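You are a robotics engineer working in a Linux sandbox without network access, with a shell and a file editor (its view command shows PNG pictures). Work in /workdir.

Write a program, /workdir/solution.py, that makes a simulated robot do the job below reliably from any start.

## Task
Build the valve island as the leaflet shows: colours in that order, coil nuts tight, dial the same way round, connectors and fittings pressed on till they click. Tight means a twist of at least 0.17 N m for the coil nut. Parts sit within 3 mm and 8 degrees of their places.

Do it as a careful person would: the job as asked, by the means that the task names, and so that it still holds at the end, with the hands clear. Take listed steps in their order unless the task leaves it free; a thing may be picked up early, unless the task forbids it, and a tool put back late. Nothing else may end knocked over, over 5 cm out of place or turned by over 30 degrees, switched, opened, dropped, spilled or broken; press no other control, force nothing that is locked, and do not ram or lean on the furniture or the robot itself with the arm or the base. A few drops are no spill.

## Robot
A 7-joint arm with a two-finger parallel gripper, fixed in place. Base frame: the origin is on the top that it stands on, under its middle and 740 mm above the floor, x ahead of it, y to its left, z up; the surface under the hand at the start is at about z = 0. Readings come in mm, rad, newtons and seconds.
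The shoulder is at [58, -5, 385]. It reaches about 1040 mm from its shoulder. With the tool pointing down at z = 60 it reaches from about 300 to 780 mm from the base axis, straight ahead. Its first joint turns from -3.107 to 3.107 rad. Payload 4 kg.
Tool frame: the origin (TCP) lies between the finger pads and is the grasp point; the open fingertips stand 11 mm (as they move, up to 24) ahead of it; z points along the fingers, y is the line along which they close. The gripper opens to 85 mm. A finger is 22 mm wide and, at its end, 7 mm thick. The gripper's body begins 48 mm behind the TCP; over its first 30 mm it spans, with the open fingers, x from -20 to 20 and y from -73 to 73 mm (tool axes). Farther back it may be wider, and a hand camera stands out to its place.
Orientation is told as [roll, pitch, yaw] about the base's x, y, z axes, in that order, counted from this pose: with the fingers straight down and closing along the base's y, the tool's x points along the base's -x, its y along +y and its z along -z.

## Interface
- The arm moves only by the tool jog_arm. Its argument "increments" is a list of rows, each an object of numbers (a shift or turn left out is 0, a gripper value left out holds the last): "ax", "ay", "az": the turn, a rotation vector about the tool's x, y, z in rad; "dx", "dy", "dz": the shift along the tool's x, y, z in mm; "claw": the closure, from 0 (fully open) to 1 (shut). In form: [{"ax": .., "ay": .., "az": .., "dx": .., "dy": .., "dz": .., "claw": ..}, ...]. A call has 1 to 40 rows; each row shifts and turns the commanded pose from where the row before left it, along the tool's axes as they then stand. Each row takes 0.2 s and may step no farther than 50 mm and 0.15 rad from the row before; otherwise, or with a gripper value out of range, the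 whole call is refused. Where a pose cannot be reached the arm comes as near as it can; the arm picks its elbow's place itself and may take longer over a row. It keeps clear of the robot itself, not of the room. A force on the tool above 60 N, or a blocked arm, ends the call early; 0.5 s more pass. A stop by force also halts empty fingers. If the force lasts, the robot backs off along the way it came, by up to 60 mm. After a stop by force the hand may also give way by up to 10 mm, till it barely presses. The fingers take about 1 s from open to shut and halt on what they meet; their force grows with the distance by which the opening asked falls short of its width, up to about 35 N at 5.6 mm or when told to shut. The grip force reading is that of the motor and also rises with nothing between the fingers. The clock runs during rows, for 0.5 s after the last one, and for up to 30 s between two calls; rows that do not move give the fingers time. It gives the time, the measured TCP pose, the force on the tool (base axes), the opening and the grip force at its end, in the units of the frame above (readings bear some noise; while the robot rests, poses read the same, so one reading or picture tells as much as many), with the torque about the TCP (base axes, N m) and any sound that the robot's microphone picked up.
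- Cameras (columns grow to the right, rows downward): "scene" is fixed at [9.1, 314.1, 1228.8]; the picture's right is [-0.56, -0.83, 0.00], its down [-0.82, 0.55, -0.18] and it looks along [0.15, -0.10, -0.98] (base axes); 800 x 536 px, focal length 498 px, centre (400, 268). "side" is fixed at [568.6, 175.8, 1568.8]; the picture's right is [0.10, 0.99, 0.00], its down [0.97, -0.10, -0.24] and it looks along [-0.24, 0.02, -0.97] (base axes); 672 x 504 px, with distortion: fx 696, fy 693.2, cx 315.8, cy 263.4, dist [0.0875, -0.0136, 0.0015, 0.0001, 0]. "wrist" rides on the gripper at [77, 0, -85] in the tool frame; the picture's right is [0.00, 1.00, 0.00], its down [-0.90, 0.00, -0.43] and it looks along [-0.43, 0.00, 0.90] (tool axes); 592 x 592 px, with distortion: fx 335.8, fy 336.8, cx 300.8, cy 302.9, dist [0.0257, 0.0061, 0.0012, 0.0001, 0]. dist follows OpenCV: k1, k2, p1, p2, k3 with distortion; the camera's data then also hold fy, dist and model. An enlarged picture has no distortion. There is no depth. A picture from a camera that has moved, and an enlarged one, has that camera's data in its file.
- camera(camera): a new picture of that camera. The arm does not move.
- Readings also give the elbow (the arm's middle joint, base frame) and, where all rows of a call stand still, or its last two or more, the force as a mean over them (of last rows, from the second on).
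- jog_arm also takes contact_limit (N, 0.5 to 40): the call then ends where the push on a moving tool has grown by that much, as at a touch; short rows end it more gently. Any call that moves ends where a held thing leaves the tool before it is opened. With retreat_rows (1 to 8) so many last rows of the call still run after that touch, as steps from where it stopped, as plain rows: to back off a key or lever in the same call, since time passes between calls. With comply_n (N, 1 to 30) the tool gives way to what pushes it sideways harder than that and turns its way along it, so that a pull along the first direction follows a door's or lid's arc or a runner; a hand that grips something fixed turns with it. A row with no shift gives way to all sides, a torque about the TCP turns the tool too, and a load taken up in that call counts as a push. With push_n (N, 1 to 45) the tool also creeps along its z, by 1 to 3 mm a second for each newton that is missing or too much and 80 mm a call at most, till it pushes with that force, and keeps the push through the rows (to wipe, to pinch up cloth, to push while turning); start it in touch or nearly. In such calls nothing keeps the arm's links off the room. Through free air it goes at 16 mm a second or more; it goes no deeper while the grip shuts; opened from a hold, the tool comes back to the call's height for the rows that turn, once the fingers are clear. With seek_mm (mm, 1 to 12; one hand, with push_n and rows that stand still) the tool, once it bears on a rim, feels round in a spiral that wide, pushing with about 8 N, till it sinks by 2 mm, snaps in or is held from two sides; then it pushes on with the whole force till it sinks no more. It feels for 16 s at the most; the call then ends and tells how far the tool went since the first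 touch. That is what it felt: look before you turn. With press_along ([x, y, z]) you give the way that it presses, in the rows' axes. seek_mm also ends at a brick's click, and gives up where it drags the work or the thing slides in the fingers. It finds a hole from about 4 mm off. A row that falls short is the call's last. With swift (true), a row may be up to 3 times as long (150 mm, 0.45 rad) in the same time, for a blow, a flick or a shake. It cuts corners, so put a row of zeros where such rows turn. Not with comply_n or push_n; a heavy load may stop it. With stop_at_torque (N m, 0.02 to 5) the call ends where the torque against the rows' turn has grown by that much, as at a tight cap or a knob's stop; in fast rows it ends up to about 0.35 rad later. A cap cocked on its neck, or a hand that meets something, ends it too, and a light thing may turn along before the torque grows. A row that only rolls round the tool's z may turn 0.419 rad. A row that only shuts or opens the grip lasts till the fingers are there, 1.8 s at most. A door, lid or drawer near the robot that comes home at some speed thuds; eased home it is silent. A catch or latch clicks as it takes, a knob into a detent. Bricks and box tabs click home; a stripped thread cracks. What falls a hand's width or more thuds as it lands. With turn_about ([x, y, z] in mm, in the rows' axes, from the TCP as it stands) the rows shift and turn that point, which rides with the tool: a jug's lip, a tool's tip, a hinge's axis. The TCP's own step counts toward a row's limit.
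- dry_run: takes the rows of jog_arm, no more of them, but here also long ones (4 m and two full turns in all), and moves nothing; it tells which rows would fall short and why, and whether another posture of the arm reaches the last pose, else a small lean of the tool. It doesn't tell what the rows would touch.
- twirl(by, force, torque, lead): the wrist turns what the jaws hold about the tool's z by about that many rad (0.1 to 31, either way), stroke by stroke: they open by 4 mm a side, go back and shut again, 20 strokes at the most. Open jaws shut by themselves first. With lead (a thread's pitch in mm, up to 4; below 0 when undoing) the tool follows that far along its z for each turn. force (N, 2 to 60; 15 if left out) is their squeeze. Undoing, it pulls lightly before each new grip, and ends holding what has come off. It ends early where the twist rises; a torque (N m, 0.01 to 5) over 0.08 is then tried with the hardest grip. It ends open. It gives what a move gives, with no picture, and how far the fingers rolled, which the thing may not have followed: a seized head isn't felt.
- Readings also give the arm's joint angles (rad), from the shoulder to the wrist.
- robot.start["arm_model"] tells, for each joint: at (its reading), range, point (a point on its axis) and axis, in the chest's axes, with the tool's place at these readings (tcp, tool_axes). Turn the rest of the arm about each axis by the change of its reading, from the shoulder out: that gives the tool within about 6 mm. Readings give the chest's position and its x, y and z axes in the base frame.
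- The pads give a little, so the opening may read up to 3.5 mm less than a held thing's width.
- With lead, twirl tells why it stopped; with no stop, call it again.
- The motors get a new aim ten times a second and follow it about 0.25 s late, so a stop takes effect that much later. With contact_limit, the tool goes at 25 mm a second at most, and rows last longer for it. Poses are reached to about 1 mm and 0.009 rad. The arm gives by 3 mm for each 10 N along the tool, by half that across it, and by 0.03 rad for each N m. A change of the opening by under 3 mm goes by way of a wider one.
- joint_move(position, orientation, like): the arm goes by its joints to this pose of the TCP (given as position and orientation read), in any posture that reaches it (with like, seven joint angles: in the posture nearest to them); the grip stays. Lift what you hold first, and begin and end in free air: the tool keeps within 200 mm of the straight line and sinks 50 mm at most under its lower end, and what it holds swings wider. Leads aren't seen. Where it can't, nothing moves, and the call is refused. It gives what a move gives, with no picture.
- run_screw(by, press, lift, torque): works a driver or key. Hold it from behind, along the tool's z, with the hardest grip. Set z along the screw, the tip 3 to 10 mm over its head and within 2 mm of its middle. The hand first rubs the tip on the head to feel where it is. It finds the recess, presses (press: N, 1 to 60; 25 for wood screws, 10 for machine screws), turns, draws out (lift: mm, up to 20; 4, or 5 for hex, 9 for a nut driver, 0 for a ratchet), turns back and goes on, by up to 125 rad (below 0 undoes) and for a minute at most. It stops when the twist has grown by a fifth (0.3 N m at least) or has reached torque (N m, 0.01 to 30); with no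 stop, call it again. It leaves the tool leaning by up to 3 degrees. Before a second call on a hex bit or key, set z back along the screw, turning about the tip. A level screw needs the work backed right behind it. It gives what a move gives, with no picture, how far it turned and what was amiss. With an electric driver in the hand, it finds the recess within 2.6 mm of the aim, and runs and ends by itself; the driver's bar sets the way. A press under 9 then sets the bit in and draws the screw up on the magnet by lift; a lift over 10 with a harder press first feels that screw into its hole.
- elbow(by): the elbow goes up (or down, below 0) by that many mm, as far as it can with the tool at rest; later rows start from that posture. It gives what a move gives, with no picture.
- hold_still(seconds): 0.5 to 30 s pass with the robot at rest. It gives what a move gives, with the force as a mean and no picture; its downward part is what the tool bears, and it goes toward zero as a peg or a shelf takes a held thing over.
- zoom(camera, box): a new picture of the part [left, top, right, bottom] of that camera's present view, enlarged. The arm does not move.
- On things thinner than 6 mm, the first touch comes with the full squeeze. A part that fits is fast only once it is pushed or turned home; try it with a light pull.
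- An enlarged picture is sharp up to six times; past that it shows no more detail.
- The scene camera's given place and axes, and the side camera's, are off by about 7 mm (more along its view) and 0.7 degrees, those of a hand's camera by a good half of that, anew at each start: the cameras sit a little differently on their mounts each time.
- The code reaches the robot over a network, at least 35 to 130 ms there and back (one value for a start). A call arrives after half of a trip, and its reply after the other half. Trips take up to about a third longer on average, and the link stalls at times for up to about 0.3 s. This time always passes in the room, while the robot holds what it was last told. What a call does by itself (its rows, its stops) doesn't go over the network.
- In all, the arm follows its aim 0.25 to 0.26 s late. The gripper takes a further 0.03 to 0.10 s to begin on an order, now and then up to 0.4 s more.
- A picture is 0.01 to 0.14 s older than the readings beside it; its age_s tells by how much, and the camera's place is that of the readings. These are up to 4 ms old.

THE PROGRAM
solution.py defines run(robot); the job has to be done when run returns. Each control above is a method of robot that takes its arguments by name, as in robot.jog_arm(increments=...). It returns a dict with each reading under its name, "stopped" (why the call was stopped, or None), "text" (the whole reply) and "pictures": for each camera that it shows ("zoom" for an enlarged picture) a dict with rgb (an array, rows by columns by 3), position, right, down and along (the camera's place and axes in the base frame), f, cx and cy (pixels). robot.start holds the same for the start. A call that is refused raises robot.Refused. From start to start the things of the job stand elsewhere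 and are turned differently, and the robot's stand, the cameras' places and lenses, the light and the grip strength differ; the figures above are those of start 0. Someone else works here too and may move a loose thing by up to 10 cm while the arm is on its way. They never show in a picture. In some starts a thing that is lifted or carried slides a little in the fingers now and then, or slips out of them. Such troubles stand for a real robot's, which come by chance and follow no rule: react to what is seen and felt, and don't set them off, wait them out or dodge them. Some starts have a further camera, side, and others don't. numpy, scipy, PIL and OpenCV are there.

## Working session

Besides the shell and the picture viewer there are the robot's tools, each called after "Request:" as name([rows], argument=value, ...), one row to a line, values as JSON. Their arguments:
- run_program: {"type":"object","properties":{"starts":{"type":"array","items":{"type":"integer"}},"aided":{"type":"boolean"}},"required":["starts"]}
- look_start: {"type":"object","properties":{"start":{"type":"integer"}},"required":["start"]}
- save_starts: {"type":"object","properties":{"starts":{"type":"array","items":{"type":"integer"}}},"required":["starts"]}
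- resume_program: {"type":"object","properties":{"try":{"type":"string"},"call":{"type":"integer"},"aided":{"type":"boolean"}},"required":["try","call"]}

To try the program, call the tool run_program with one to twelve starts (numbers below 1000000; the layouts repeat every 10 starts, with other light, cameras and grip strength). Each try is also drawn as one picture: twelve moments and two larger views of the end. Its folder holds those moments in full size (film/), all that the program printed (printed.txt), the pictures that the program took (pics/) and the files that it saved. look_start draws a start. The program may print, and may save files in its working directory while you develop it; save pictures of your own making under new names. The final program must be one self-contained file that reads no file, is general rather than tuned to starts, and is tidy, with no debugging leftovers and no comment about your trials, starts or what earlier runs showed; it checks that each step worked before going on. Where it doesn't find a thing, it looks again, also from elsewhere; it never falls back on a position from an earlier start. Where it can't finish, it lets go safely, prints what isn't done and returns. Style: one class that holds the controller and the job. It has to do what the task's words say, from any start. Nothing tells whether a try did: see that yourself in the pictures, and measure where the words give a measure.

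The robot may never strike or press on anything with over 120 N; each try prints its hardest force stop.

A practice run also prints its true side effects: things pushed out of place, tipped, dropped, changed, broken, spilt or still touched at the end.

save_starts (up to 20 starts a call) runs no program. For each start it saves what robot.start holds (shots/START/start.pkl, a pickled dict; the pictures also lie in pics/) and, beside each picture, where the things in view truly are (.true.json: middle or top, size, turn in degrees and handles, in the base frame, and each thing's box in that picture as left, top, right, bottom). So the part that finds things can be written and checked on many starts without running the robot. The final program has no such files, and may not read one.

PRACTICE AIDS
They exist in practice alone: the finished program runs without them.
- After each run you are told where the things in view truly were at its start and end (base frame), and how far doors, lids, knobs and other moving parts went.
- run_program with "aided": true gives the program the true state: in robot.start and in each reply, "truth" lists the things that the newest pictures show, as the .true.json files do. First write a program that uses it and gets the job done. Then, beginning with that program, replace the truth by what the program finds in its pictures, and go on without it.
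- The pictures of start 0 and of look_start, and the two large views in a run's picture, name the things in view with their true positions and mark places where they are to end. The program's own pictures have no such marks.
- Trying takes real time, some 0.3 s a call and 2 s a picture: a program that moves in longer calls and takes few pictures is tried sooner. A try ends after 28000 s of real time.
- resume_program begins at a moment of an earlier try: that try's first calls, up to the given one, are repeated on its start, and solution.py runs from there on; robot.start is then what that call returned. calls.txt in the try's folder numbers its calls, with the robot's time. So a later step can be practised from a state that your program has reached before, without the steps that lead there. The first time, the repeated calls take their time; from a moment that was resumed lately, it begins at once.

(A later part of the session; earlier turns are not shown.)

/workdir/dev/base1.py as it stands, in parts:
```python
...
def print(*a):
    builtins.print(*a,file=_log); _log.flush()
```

```bash
cd /workdir; ls dev runs; cat dev/core.py; cat dev/harness.py
```

```text
dev:
ba.py
ba2.py
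ba3.py
base0.py
base1.py
chroma.py
core.py
feat.py
grip.py
harness.py
kin.py
mont.py
ortho.py
stand.py
tri.py
truth.py

runs:
002_start2
003_start0
004_start0
005_start0
006_start0
007_start0
008_start2
009_start20
009_start21
009_start22
009_start23
009_start24
009_start25
009_start26
009_start27
009_start28
009_start29
"""Builds the valve island that the leaflet shows, guided by the wrist camera and by touch.

Lengths are in mm, angles in rad, poses are 4 x 4 matrices. A part's frame has its origin at the
foot of the hole or socket it is mounted by, z up and x toward the back of the island.
"""
from itertools import combinations, product
from types import SimpleNamespace as Rec

import cv2
import numpy as np
from numpy import pi
from numpy.linalg import inv, norm
from scipy.optimize import least_squares
from scipy.spatial.transform import Rotation


# ---------------------------------------------------------------- geometry

def shift(x=0.0, y=0.0, z=0.0):
    pose = np.eye(4)
    pose[:3, 3] = x, y, z
    return pose


def turn(x=0.0, y=0.0, z=0.0):
    pose = np.eye(4)
    pose[:3, :3] = cv2.Rodrigues(np.array([x, y, z], float))[0]
    return pose


def flat(x, y, yaw, z=0.0):
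    return shift(x, y, z) @ turn(z=yaw)


def nudge(step):
    return shift(*step[:3]) @ turn(*step[3:])


def carry(pose, points):
    return np.asarray(points, float) @ pose[:3, :3].T + pose[:3, 3]


def rotvec(pose):
    return Rotation.from_matrix(pose[:3, :3]).as_rotvec()


def yaw_of(pose):
    return np.arctan2(pose[1, 0], pose[0, 0])


def tilt_of(pose):
    return np.arccos(np.clip(pose[2, 2], -1, 1))


def apart(a, b):
    """Distance and angle between two poses."""
    return norm(a[:3, 3] - b[:3, 3]), norm(rotvec(inv(a) @ b))


def wrap(angle):
    return (angle + pi) % (2 * pi) - pi


def box(x, y, z, pose=np.eye(4)):
    """A box given by its extents along the axes of a pose."""
    low, high = np.sort([x, y, z], axis=1).T
    frame = pose @ shift(*(low + high) / 2)
    half = (high - low) / 2
    corners = carry(frame, half * np.array(list(product((-1, 1), repeat=3))))
    return Rec(round=False, frame=frame, back=inv(frame), half=half, corners=corners)


def drum(radius, z, top_radius=None, pose=np.eye(4)):
    """A cylinder or blunt cone round the z axis of a pose."""
    radii = np.array([radius, top_radius or radius], float)
    solid = box((-radii.max(), radii.max()), (-radii.max(), radii.max()), z, pose)
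    solid.round, solid.radii = True, radii
    solid.corners = np.vstack([circle(r, h, pose, 20)[0] for r, h in zip(radii, z)])
    return solid


def moved(solid, pose):
    frame = pose @ solid.frame
    return Rec(**{**vars(solid), "frame": frame, "back": inv(frame), "corners": carry(pose, solid.corners)})


def distance(solid, points):
    """Signed distance of points from a solid."""
    local = carry(solid.back, points)
    over = np.abs(local) - solid.half
    if solid.round:
        radius = np.interp(local[..., 2], [-solid.half[2], solid.half[2]], solid.radii)
        over = np.stack([np.hypot(local[..., 0], local[..., 1]) - radius, over[..., 2]], -1)
    return norm(np.maximum(over, 0), axis=-1) + np.minimum(over.max(-1), 0)


def skin(solid, spacing):
    """Points spread over a solid's surface."""
    axes = [np.linspace(-h, h, int(2 * h / spacing) + 2) for h in solid.half]
    grid = np.stack(np.meshgrid(*axes), -1).reshape(-1, 3)
    grid = grid[np.isclose(np.abs(grid), solid.half).any(1)]
    if solid.round:
        grid[:, :2] /= np.maximum(norm(grid[:, :2], axis=1, keepdims=True) / solid.half[0], 1)
    return carry(solid.frame, grid)


def hides(solid, points, eye):
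    """Which points lie behind a solid as seen from the eye."""
    normals, limits = np.vstack([np.eye(3), -np.eye(3)]), np.tile(solid.half, 2)
    if solid.round:
        angles = np.arange(32) * pi / 16
        slope = (solid.radii[0] - solid.radii[1]) / (2 * solid.half[2])
        normals = np.vstack([normals, np.c_[np.cos(angles), np.sin(angles), np.full(32, slope)]])
        limits = np.r_[limits, np.full(32, solid.radii.mean())]
    start = carry(solid.back, points)
    room = limits - 0.15 - start @ normals.T
    rate = (carry(solid.back, eye) - start) @ normals.T
    cut = room / np.where(np.abs(rate) < 1e-9, 1e-9, rate)
    enter = np.where(rate < -1e-9, cut, 0).max(1)
    return enter < np.where(rate >= -1e-9, cut, 1).min(1)


def circle(radius, z, pose=np.eye(4), count=None):
    """Points and tangents along a circle."""
    angles = np.linspace(0, 2 * pi, count or max(20, int(4 * radius)), endpoint=False)
    cos, sin, one = np.cos(angles), np.sin(angles), np.ones_like(angles)
    return carry(pose, np.c_[radius * cos, radius * sin, z * one]), np.c_[-sin, cos, 0 * one] @ pose[:3, :3].T


def segment(a, b, spacing=1.6):
    """Points and tangents along a straight edge."""
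    a, b = np.array(a, float), np.array(b, float)
    count = max(3, int(norm(b - a) / spacing))
    steps = (np.arange(count)[:, None] + 1) / (count + 1)
    return a + steps * (b - a), np.tile((b - a) / norm(b - a), (count, 1))


def edges_of(solid, eye):
    """A solid's edges and, if it is round, its outline as seen from the eye."""
    if not solid.round:
        return [segment(solid.corners[i], solid.corners[i | bit])
                for i in range(8) for bit in (1, 2, 4) if not i & bit]
    heights = -solid.half[2], solid.half[2]
    found = [circle(r, h, solid.frame) for r, h in zip(solid.radii, heights)]
    x, y, z = carry(solid.back, eye)
    radius = solid.radii.mean() + (solid.radii[1] - solid.radii[0]) * z / (2 * solid.half[2])
    if np.hypot(x, y) > 1.3 * abs(radius):
        for side in (-1, 1):
            angle = np.arctan2(y, x) + side * np.arccos(radius / np.hypot(x, y))
            ends = [(r * np.cos(angle), r * np.sin(angle), h) for r, h in zip(solid.radii, heights)]
            found.append(segment(*carry(solid.frame, ends)))
    return found


# ---------------------------------------------------------------- the robot

DOWN = turn(y=pi)                       # fingers down, closing along y
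SHOULDER = np.array([60.0, 0.0, 385.0])
HAND_LENGTH, UPPER_ARM, FOREARM = 309.5, 420.8, 314.3
WRIST_REACH = 244.0, 728.0              # least and greatest distance of the wrist from the shoulder
WRIST_BEND = 2.04
FULLY_OPEN = 85.0
STAND = [box((-90, 122), (-131, 218), (68, 101)), drum(120, (0, 14)),
         drum(52, (100, 430), pose=shift(60)), drum(50, (100, 1200), pose=shift(-58, 173))]


def fingertip(gap):
    """How far the fingertips stand ahead of the TCP at an opening."""
    return np.interp(gap, [0, 17, 25, 35, 43, 54, 65, 75, 85],
                     [24.0, 24.2, 23.9, 23.2, 22.2, 20.4, 17.9, 14.8, 10.9])


def fingers(gap):
    """Boxes round both fingers and the palm, in the tool frame."""
    tip, inner, elbow = fingertip(gap), gap / 2, 63 + 0.15 * gap
    pieces = [(11, inner, inner + 7.3, tip - 38, tip), (8, inner + 7, inner + 14, tip - 46, tip - 6.5),
              (19.5, inner - 1, inner + 15, tip - 58, tip - 39), (14, inner + 14, inner + 34, tip - 58, tip - 46),
              (19.5, inner - 4, (inner + 40 + elbow) / 2, tip - 72, tip - 58),
              (19.5, 0.3 * inner, elbow, -84, tip - 72)]
    return [box((-wide, wide), (side * y0, side * y1), (z0, z1))
            for side in (-1, 1) for wide, y0, y1, z0, z1 in pieces] + [box((-20, 20), (-25, 25), (-75, -48))]


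HAND_BODY = np.vstack([skin(solid, 22) for solid in (
    box((-20, 20), (-72, 72), (-100, -84)), drum(43, (-145, -98)), box((-55, -30), (-13, 13), (-125, -85)),
    box((58, 99), (-14, 14), (-120, -83)), box((0, 78), (-46, 46), (-190, -135)), drum(48, (-350, -145)))])


def wrist_coordinates(pose):
    """The wrist's radius, bearing and height, the tool's two leans and its twist."""
    x, y, z = pose[:3, 3] - HAND_LENGTH * pose[:3, 2] - SHOULDER
    bearing = np.arctan2(y, x)
    local = turn(z=-bearing) @ pose @ DOWN
    axis = np.cross([0, 0, 1], local[:3, 2])
    lean = axis * tilt_of(local) / max(norm(axis), 1e-9)
    twist = wrap(yaw_of(turn(*-lean) @ local) - pi)
    return np.array([np.hypot(x, y), bearing, z, lean[0], lean[1], twist])


def pose_at(coordinates):
    radius, bearing, z, lean_x, lean_y, twist = coordinates
    return (shift(*SHOULDER) @ turn(z=bearing) @ shift(radius, 0, z) @ turn(lean_x, lean_y)
            @ turn(z=twist + pi) @ DOWN @ shift(z=HAND_LENGTH))


def reach_margin(pose):
    """About how many mm a tool pose lies within the arm's reach."""
    wrist = pose[:3, 3] - HAND_LENGTH * pose[:3, 2] - SHOULDER
    span, radius = norm(wrist), norm(wrist[:2])
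    cosine = (span ** 2 + FOREARM ** 2 - UPPER_ARM ** 2) / (2 * span * FOREARM)
    slope = np.arctan2(wrist[2], radius) - np.arccos(np.clip(cosine, -1, 1))
    forearm = np.r_[wrist[:2] / radius * np.cos(slope), np.sin(slope)]
    bend = np.arccos(np.clip(forearm @ pose[:3, 2], -1, 1))
    return min(span - WRIST_REACH[0], WRIST_REACH[1] - span, 200 * (WRIST_BEND - bend), radius - 150)


# ---------------------------------------------------------------- the parts and the island

FORWARD = turn(y=-pi / 2)               # z toward the front of the island
PARTS = {
    "body": Rec(solids=[box((-45, 19), (-15, 15), (0, 24)), drum(5.5, (45, 48), pose=shift(z=12) @ FORWARD)],
                marks=[circle(5, 24), circle(4, 24, shift(-32))]),
    "coil": Rec(solids=[box((-17, 17), (-14, 14), (0, 30)), box((-47, -17), (-14, 14), (0, 14)),
                        box((-35, -29), (-5, 5), (14, 22))],
                marks=[circle(5, 30)]),
    "nut": Rec(solids=[drum(12, (0, 14))], marks=[circle(4, 14)]),
    "connector": Rec(solids=[box((-11, 11), (-11, 11), (0, 26)), drum(6, (11, 19), 4.5, shift(z=16) @ FORWARD)],
                     marks=[circle(3.5, 26)]),
    "silencer": Rec(solids=[drum(9.5, (0, 10)), drum(9, (10, 34), 6.5)], marks=[]),
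    "cap": Rec(solids=[drum(10, (0, 22)), drum(11, (22, 26))], marks=[]),
    "gauge": Rec(solids=[drum(10, (0, 12)), drum(19, (12, 28))], marks=[circle(17.5, 28)]),
}
ROUND = "nut", "silencer", "cap", "gauge"
COLOURS = "red", "green", "blue", "yellow"

# The island's frame lies on the table, under the stud of station 1.
DECK = 38.0
STATIONS = [0.0, -54.0, -108.0, -162.0]
PORTS = np.array([(x, y, DECK) for y in STATIONS for x in (15, -17)])
NIPPLES = np.array([(x, y, DECK + 4) for y in (-216, -281) for x in (-39, 9)])


# ======== development harness
import builtins, pickle, time, traceback
np.set_printoptions(precision=2, suppress=True, linewidth=220)
_log = open('log.txt', 'w')
def log(*a):
    builtins.print(*a, file=_log); _log.flush()
```

View /workdir/start0/pics/000_scene.png

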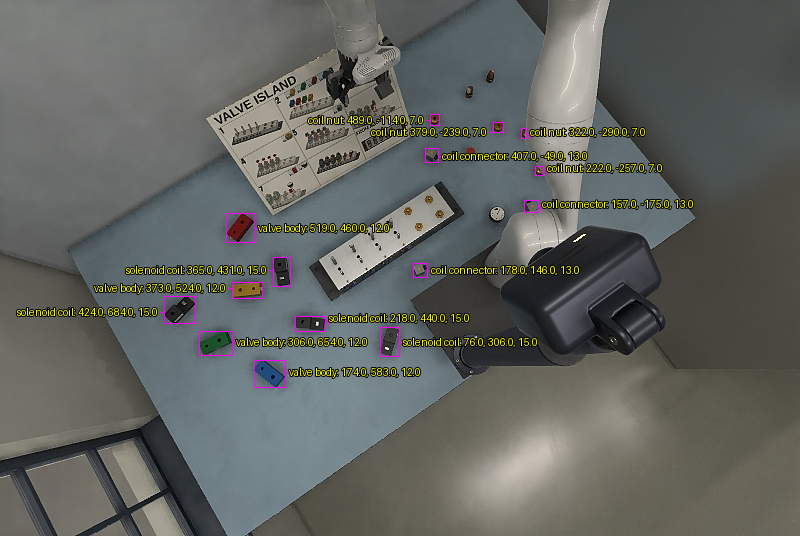

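```bash
cd /workdir; cat dev/base1.py; cat dev/mont.py; cat dev/tri.py; cat dev/truth.py; cat dev/ortho.py; ls dev/ba*.py
```

```text
import numpy as np, cv2, time, pickle
from scipy.spatial.transform import Rotation as Rot
np.set_printoptions(precision=3,suppress=True,linewidth=200)
R0=np.diag([-1.,1.,-1.])
AX=np.array([60.,0,0])
def rot_of(rpy): return Rot.from_euler('xyz',rpy).as_matrix()@R0
def rpy_of(R): return Rot.from_matrix(R@R0).as_euler('xyz')
def down(yaw,pitch=0,roll=0): return Rot.from_euler('xyz',[roll,pitch,yaw]).as_matrix()@R0
def wrap(a): return (a+np.pi)%(2*np.pi)-np.pi
class B:
    def __init__(s,robot):
        s.r=robot; s.last=robot.start
    @property
    def p(s): return np.array(s.last['position'],float)
    @property
    def R(s): return rot_of(s.last['orientation'])
    def show(s,tag=''):
        l=s.last
        print(tag,'t',l['time'],l['position'],l['orientation'],'F',l['force'],'gap',l['finger_gap'],l['grasp_force'],'q',l['joint angles'],l['stopped'] or '')
    def send(s,poses,**kw):
        rows=[];p,R=s.p,s.R
        for p1,R1 in poses:
            d=R.T@(p1-p); a=Rot.from_matrix(R.T@R1).as_rotvec()
            rows.append(dict(zip(['dx','dy','dz','ax','ay','az'],map(float,[*d,*a])))); p,R=p1,R1
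        for i in range(0,len(rows),40):
            s.last=s.r.jog_arm(increments=rows[i:i+40],**kw)
            if s.last['stopped']: break
        return s.last
    def line(s,p,R=None,step=45,**kw):
        R=s.R if R is None else R; p=np.array(p,float)
        rv=Rot.from_matrix(s.R.T@R).as_rotvec()
        n=max(1,int(np.ceil(np.linalg.norm(p-s.p)/step)),int(np.ceil(np.linalg.norm(rv)/0.14)))
        return s.send([(s.p+(p-s.p)*k/n,s.R@Rot.from_rotvec(rv*k/n).as_matrix()) for k in range(1,n+1)],**kw)
    def cyl(s,p,R,near=None):
        v=np.array(p)-AX; az=np.arctan2(v[1],v[0]); e=rpy_of(R); psi=wrap(e[2]-az-np.pi)
        if near is not None and abs(psi)>2.0: psi=near+wrap(psi-near)
        return np.array([np.hypot(v[0],v[1]),az,v[2],e[0],e[1],psi])
    def go(s,p,R):
        a=s.cyl(s.p,s.R,s.last['joint angles'][6]*-1*-1); b=s.cyl(p,R)
        def at(t):
            c=a+(b-a)*t
            return AX+[c[0]*np.cos(c[1]),c[0]*np.sin(c[1]),c[2]],down(c[5]+c[1]+np.pi,c[4],c[3])
        ps=[at(t) for t in np.linspace(0,1,41)]
        L=max(np.linalg.norm(x[0]-y[0]) for x,y in zip(ps,ps[1:]))*40
        A=max(Rot.from_matrix(x[1].T@y[1]).magnitude() for x,y in zip(ps,ps[1:]))*40
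        n=max(1,int(np.ceil(L/47)),int(np.ceil(A/0.142)))
        return s.send([at(k/n) for k in range(1,n+1)])
    def claw(s,c):
        s.last=s.r.jog_arm(increments=[dict(claw=c)]); return s.last
    def wait(s,t=0.5):
        s.last=s.r.hold_still(seconds=t)
    def pic(s,name,cam='wrist',box=None):
        if box is None: o=s.r.camera(camera=cam); p=o['pictures'][cam]
        else: o=s.r.zoom(camera=cam,box=list(box)); p=o['pictures']['zoom']
        p=dict(p); p['tcp']=s.last['position']; p['ori']=s.last['orientation']; p['gap']=s.last['finger_gap']
        pickle.dump(p,open(name+'.pkl','wb'))
        return p
    def zoom_at(s,name,P,half_mm):
        p=s.p; R=s.R
        c=p+R@np.array([77,0,-85.]); 
        r=R@np.array([0,1,0.]); d=R@np.array([-0.902,0,-0.4316]); a=R@np.array([-0.4316,0,0.902])
        v=np.array(P)-c
        u=300.8+335.8*(v@r)/(v@a); w=302.9+335.8*(v@d)/(v@a); h=half_mm*335.8/(v@a)
        u=np.clip(u,h,592-h); w=np.clip(w,h,592-h)
        return s.pic(name,box=[int(u-h),int(w-h),int(u+h),int(w+h)])
    def look(s,P,dist,yaw,pitch,up=0.15):
        R=down(yaw,pitch); a=R@(np.array([-0.4316,0,0.902])-up*np.array([-0.902,0,-0.4316])); a/=np.linalg.norm(a)
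        c=np.array(P)-a*dist
        s.go(c-R@np.array([77,0,-85.]),R)
        s.wait()
import builtins
_log=open('log.txt','w')
def print(*a):
    builtins.print(*a,file=_log); _log.flush()
import sys,cv2,numpy as np,pickle
# usage: mont.py out cols size rot files...
out,cols,size,rot=sys.argv[1],int(sys.argv[2]),int(sys.argv[3]),int(sys.argv[4])
ims=[]
for f in sys.argv[5:]:
    im=pickle.load(open(f,'rb'))['rgb'][...,::-1] if f.endswith('.pkl') else cv2.imread(f)
    if rot: im=im[::-1,::-1]
    h,w=im.shape[:2]; s=size/max(h,w)
    im=cv2.resize(np.ascontiguousarray(im),(int(w*s),int(h*s)),interpolation=cv2.INTER_AREA if s<1 else cv2.INTER_CUBIC)
    c=np.zeros((size,size,3),np.uint8); c[:im.shape[0],:im.shape[1]]=im
    cv2.putText(c,f.split('/')[-1][:-4],(3,14),0,0.5,(0,255,255),1)
    ims.append(c)
while len(ims)%cols: ims.append(np.zeros_like(ims[0]))
cv2.imwrite(out,np.vstack([np.hstack(ims[i:i+cols]) for i in range(0,len(ims),cols)]))
import pickle,numpy as np,cv2
def ray(p,u,v):
    K=np.array([[p['f'],0,p['cx']],[0,p.get('fy',p['f']),p['cy']],[0,0,1]])
    x,y=cv2.undistortPoints(np.array([[[u,v]]],float),K,np.array(p.get('dist',np.zeros(5)))).ravel()
    d=p['along']+x*p['right']+y*p['down']; return p['position'],d/np.linalg.norm(d)
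def tri(rays):
    A=sum(np.eye(3)-np.outer(d,d) for c,d in rays); b=sum((np.eye(3)-np.outer(d,d))@c for c,d in rays); return np.linalg.solve(A,b)
if __name__=='__main__':
    def r(k,u,v): return ray(pickle.load(open(f'runs/009_start28/s{k}.pkl','rb')),140+u/1.75,(270 if k in(0,7) else 240)+v/1.75)
    print(tri([r(8,174,298),r(0,445,335),r(7,300,226)]),tri([r(8,172,328),r(0,454,368),r(7,298,255)]))
    print(tri([r(8,441,262),r(7,514,327)]),tri([r(8,448,290),r(7,523,357)]))
    print(tri([r(0,51,252),r(4,409,212)]),tri([r(0,35,282),r(4,417,238)]))
    print(tri([r(0,47,425),r(4,152,255)]))
import json,glob,numpy as np
def truth(layout):
    seen={}
    for f in glob.glob(f'/workdir/shots/{layout%10}/pics/*.true.json')+glob.glob(f'/workdir/shots/{layout%10+10}/pics/*.true.json'):
        for t in json.load(open(f))['things']:
            if not any(k[0]==t['name'] and np.hypot(k[1]-t['centre'][0],k[2]-t['centre'][1])<5 for k in seen): seen[(t['name'],*t['centre'][:2])]=t
    return list(seen.values())
import pickle,numpy as np,cv2,sys,glob
def proj(p,P):
    Q=P-p['position']; z=Q@p['along']; x=(Q@p['right'])/z; y=(Q@p['down'])/z
    if 'dist' in p:
        k=p['dist']; r2=x*x+y*y; f=1+k[0]*r2+k[1]*r2*r2
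        x,y=x*f+2*k[2]*x*y+k[3]*(r2+2*x*x),y*f+k[2]*(r2+2*y*y)+2*k[3]*x*y
    return np.where(z>0,p['cx']+p['f']*x,-1),p['cy']+p.get('fy',p['f'])*y
def mosaic(d,s=2.0,z=10):
    X,Y=np.meshgrid(np.arange(760,-120,-s),np.arange(840,-780,-s),indexing='ij')
    P=np.stack([X,Y,np.full_like(X,z)],-1); out=np.zeros(X.shape+(3,),np.uint8); best=np.full(X.shape,-1.)
    for f in sorted(glob.glob(d+'/s?.pkl')):
        p=pickle.load(open(f,'rb')); u,v=proj(p,P)
        ok=(u>0)&(u<591)&(v>0)&((v<350)|((abs(u-300)<115)&(v<545)))
        Q=P-p['position']; w=np.where(ok,-Q[...,2]/np.linalg.norm(Q,axis=-1),-1)
        im=cv2.remap(p['rgb'],u.astype(np.float32),v.astype(np.float32),1); m=w>best; out[m]=im[m]; best[m]=w[m]
    out=(255*(out[...,::-1]/255.)**0.75).astype(np.uint8).copy()
    for x in range(0,800,100): cv2.putText(out,str(x),(0,int((760-x)/s)+3),0,0.35,(0,255,255))
    for y in range(-700,900,100): cv2.putText(out,'|'+str(y),(int((840-y)/s),out.shape[0]-3),0,0.35,(0,255,255))
    return out
if __name__=='__main__':
    ims=[mosaic(f'runs/009_start{i}') for i in range(20,30)]
    cv2.imwrite('m1.png',np.vstack([np.hstack(ims[i:i+2]) for i in range(0,6,2)]))
    cv2.imwrite('m2.png',np.vstack([np.hstack(ims[i:i+2]) for i in range(6,10,2)]))
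dev/ba.py
dev/ba2.py
dev/ba3.py
dev/base0.py
dev/base1.py
```

```bash
cd /workdir; ls runs/005_start0/*.pkl runs/007_start0/*.pkl runs/004_start0/*.pkl | xargs -n1 basename | tr '\n' ' '; python3 dev/mont.py /tmp/m.png 5 300 0 runs/005_start0/*.pkl; cat dev/ba3.py
```

```text
a.pkl b.pkl p00.pkl p01.pkl p02.pkl p10.pkl p11.pkl p12.pkl p20.pkl p21.pkl p22.pkl body_a.pkl body_b.pkl body_top.pkl cap_a.pkl cap_top.pkl coil_a.pkl coil_b.pkl coil_top.pkl conn_a.pkl conn_top.pkl gauge_a.pkl gauge_top.pkl man0.pkl man0w.pkl man1.pkl man1w.pkl man2.pkl man2w.pkl mans0.pkl mans1.pkl mans2.pkl nut_a.pkl nut_top.pkl sil_a.pkl sil_top.pkl cal0.pkl cal1.pkl cal2.pkl cal3.pkl cal4.pkl cal5.pkl cal6.pkl cal7.pkl cal8.pkl calw0.pkl calw1.pkl calw2.pkl calw3.pkl calw4.pkl calw5.pkl calw6.pkl calw7.pkl calw8.pkl claw000.pkl claw025.pkl claw050.pkl claw060.pkl claw070.pkl claw080.pkl claw100.pkl step00.pkl step01.pkl step02.pkl step03.pkl step04.pkl step05.pkl step06.pkl step07.pkl step08.pkl step09.pkl step10.pkl step11.pkl step12.pkl step13.pkl exec(open('dev/ba.py').read().split('def res')[0].replace("print(Rt.T@(p['position']-p['tcp']),Rt.T@R[:,2])","pass"))
import glob
X0=Rot.from_matrix(np.array([[0,-0.9021,-0.4316],[1,0,0],[0,-0.4316,0.9021]]))
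PS=[pickle.load(open(f,'rb')) for f in sorted(glob.glob('runs/005_start0/*.pkl')+glob.glob('runs/007_start0/c*.pkl'))]
def r1(x):
    r=[]
    for p in PS:
        Rt=Rot.from_matrix(Rot.from_euler('xyz',p['ori']).as_matrix()@R0)
        r+=[*(p['tcp']+Rt.apply(x[:3])+x[3:6]-p['position']),*((Rot.from_rotvec(x[6:9])*Rt*X0*Rot.from_rotvec(x[9:12])*Rot.from_matrix(camR(p)).inv()).as_rotvec()*100)]
    return np.array(r)
s=least_squares(r1,np.r_[77,0,-85,np.zeros(9)]); g=s.x; print(g[:6],g[6:]*1000,s.fun.reshape(-1,6).std(0))
def res(x):
    X=Rot.from_rotvec(x[3:6]).as_matrix(); P=x[6:].reshape(-1,3); r=[]
    for (k,u,v,_,_),i in O:
        p=ps[k];Rt=(Rot.from_rotvec(-g[6:9])*Rot.from_matrix(camR(p))*(X0*Rot.from_rotvec(g[9:12])).inv()).as_matrix()
        c=p['position']-g[3:6]+Rt@(x[:3]-g[:3]);R=Rt@X
        q=R.T@(P[i]-c); r+=[(p['cx']+p['f']*q[0]/q[2]-u)*q[2]/p['f'],(p['cy']+p['f']*q[1]/q[2]-v)*q[2]/p['f']]
    return np.array(r)
s=least_squares(res,np.r_[77,0,-85,X0.as_rotvec(),np.array([cl[i] for i in keep]).ravel()],loss='soft_l1',f_scale=0.2)
print(s.x[:3],np.std(s.fun),(X0.inv()*Rot.from_rotvec(s.x[3:6])).as_rotvec()*1000); print(s.x[6:].reshape(-1,3))
for k in range(9): print(k,s.fun.reshape(-1,2)[[o[0][0]==k for o in O]].mean(0))
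```

View /tmp/m.png

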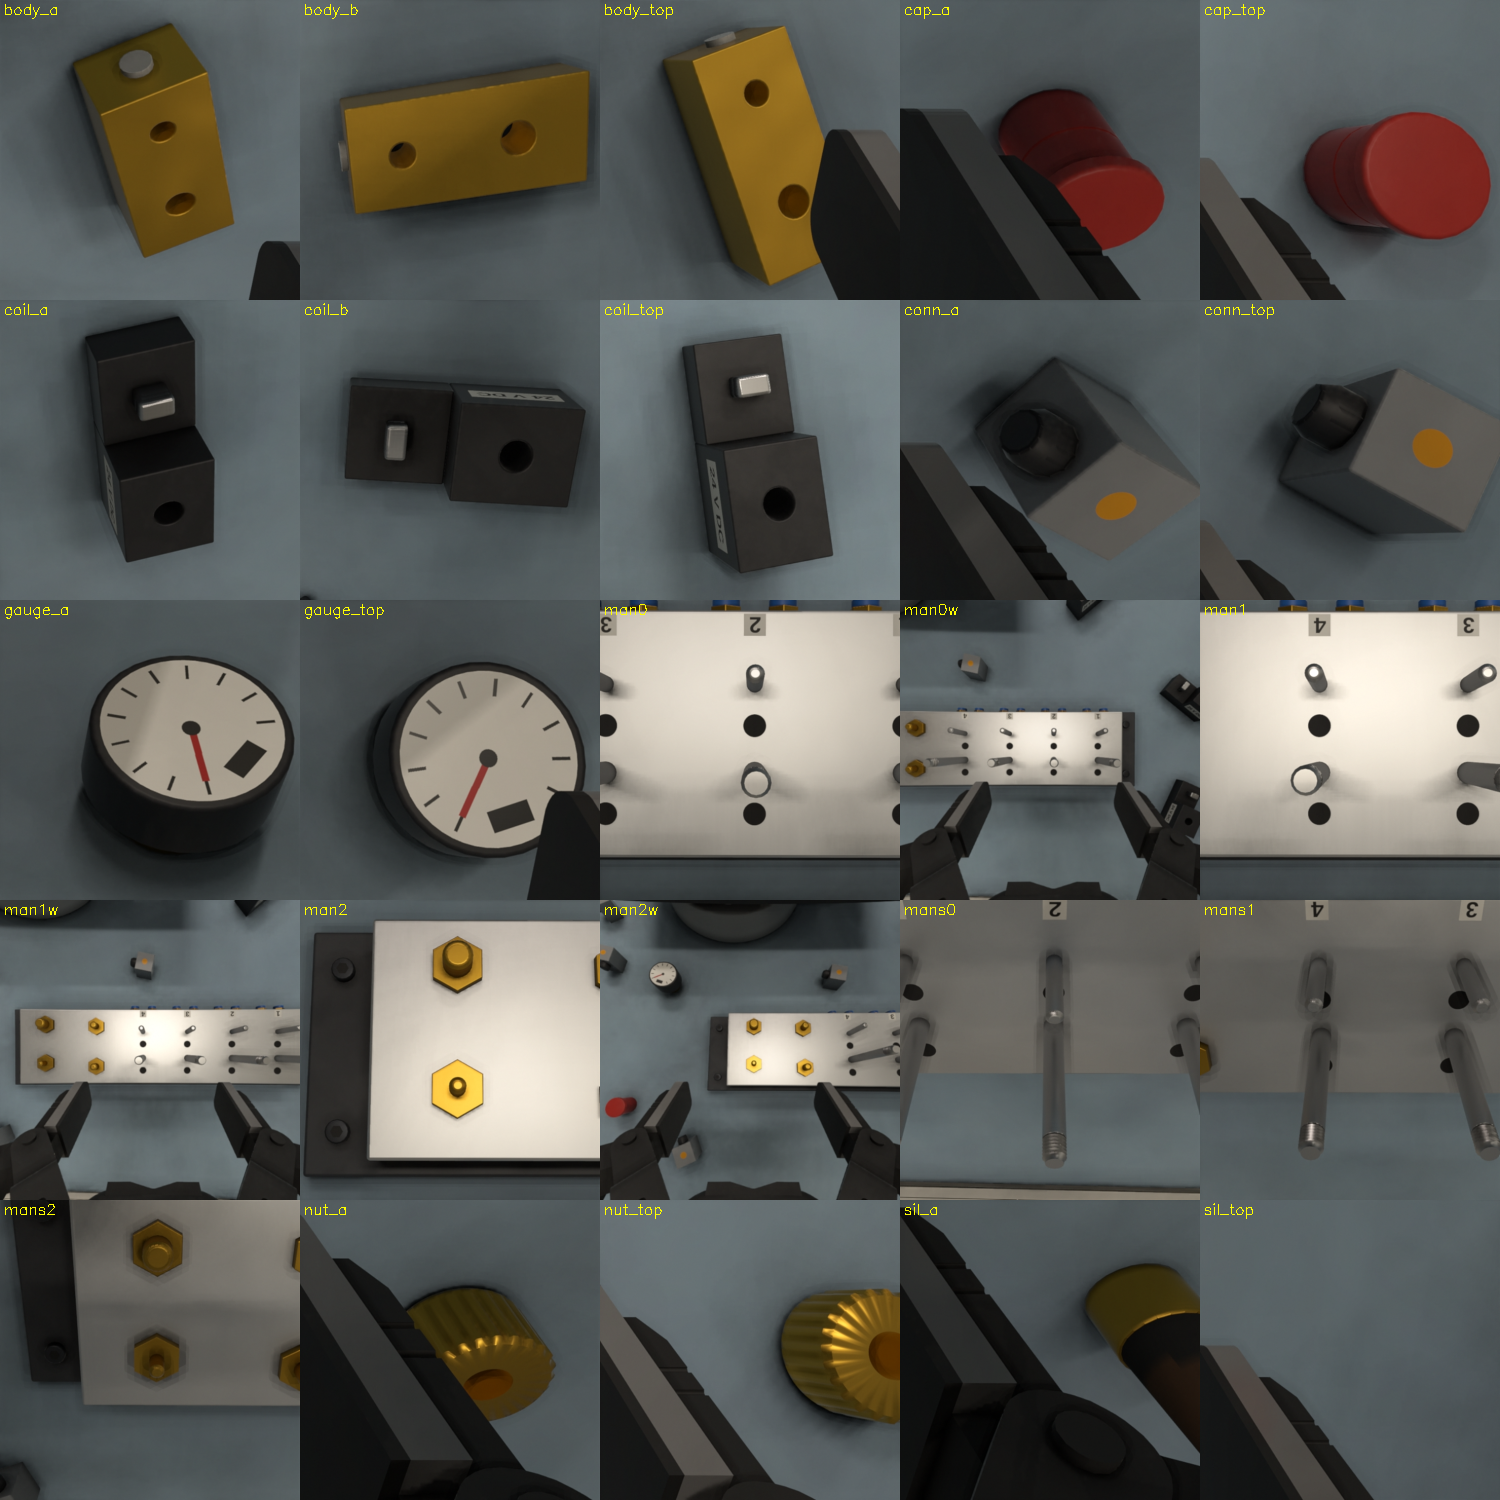

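```bash
cd /workdir; cat dev/ba.py | head -40; python3 dev/mont.py /tmp/m.png 3 480 1 runs/004_start0/p??.pkl; python3 - <<'E'
import pickle
for f in ['runs/004_start0/a.pkl','runs/004_start0/p11.pkl']:
    p=pickle.load(open(f,'rb')); print({k:v for k,v in p.items() if k!='rgb'})
E
```

```text
import pickle,numpy as np,cv2,sys
from scipy.optimize import least_squares
from scipy.spatial.transform import Rotation as Rot
np.set_printoptions(precision=3,suppress=True,linewidth=200)
R0=np.diag([-1.,1,-1])
def camR(p):
    M=np.array([p['right'],p['down'],p['along']]).T; u,_,v=np.linalg.svd(M); return u@v
def dots(p):
    g=cv2.GaussianBlur(p['rgb'].astype(np.float32).mean(2),(0,0),0.8)
    bg=cv2.medianBlur(g.astype(np.uint8),75).astype(np.float32)
    m=(g<0.5*bg).astype(np.uint8)
    out=[]
    for thr in (0.5,):
        cs,_=cv2.findContours(m,cv2.RETR_LIST,cv2.CHAIN_APPROX_NONE)
        for c in cs:
            if len(c)<30: continue
            (x,y),(a,b),ang=cv2.fitEllipse(c); A=cv2.contourArea(c)
            if abs(A/(np.pi*a*b/4)-1)<0.03 and min(a,b)/max(a,b)>0.7 and min(x,y,591-x,591-y)>20:
                M=cv2.moments(c); out.append((M['m10']/M['m00'],M['m01']/M['m00'],max(a,b)))
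    return out
obs=[];ps=[]
for k in range(9):
    p=pickle.load(open(f'runs/007_start0/cal{k}.pkl','rb')); ps.append(p); R=camR(p)
    Rt=Rot.from_euler('xyz',p['ori']).as_matrix()@R0
    print(Rt.T@(p['position']-p['tcp']),Rt.T@R[:,2])
    for u,v,d in dots(p):
        r=R@[(u-p['cx'])/p['f'],(v-p['cy'])/p['f'],1]; P=p['position']+r*(36-p['position'][2])/r[2]
        obs.append((k,u,v,P,d*(36-p['position'][2])/r[2]/p['f']))
cl=[];ids=[]
for o in obs:
    for i,c in enumerate(cl):
        if np.linalg.norm(c-o[3])<12: ids.append(i);break
    else: cl.append(o[3]);ids.append(len(cl)-1)
keep=[i for i in range(len(cl)) if ids.count(i)>=3]
O=[(o,keep.index(i)) for o,i in zip(obs,ids) if i in keep]
def res(x,off=0):
    dR=Rot.from_rotvec(x[3:6]).as_matrix(); P=x[6:].reshape(-1,3); r=[]
    for (k,u,v,_,_),i in O:
        p=ps[k];R=camR(p);c=p['position']+R@x[:3];R=R@dR
        q=R.T@(P[i]-c); r+=[(p['cx']+p['f']*q[0]/q[2]-u-off)*q[2]/p['f'],(p['cy']+p['f']*q[1]/q[2]-v-off)*q[2]/p['f']]
{'position': array([361.4, 132.4, 325.5]), 'right': array([-3.9e-03,  1.0e+00,  8.0e-04]), 'down': array([0.5024, 0.0013, 0.8647]), 'along': array([ 0.8647,  0.0038, -0.5024]), 'f': 335.8, 'cx': 300.8, 'cy': 302.9, 'fy': 336.8, 'dist': array([0.0257, 0.0061, 0.0012, 0.0001, 0.    ]), 'model': 'radial', 'age_s': 0.026, 'tcp': [471.4, 132.0, 298.8], 'ori': [0.0, -0.598, 0.004]}
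{'position': array([309.9, 131.4, 355.1]), 'right': array([-0.0027,  1.    ,  0.0019]), 'down': array([ 4.992e-01, -2.000e-04,  8.665e-01]), 'along': array([ 0.8665,  0.0032, -0.4992]), 'f': 1421.5, 'cx': 299.3, 'cy': 811.7, 'age_s': 0.042, 'tcp': [419.6, 130.9, 328.7], 'ori': [0.0, -0.604, 0.002]}
```

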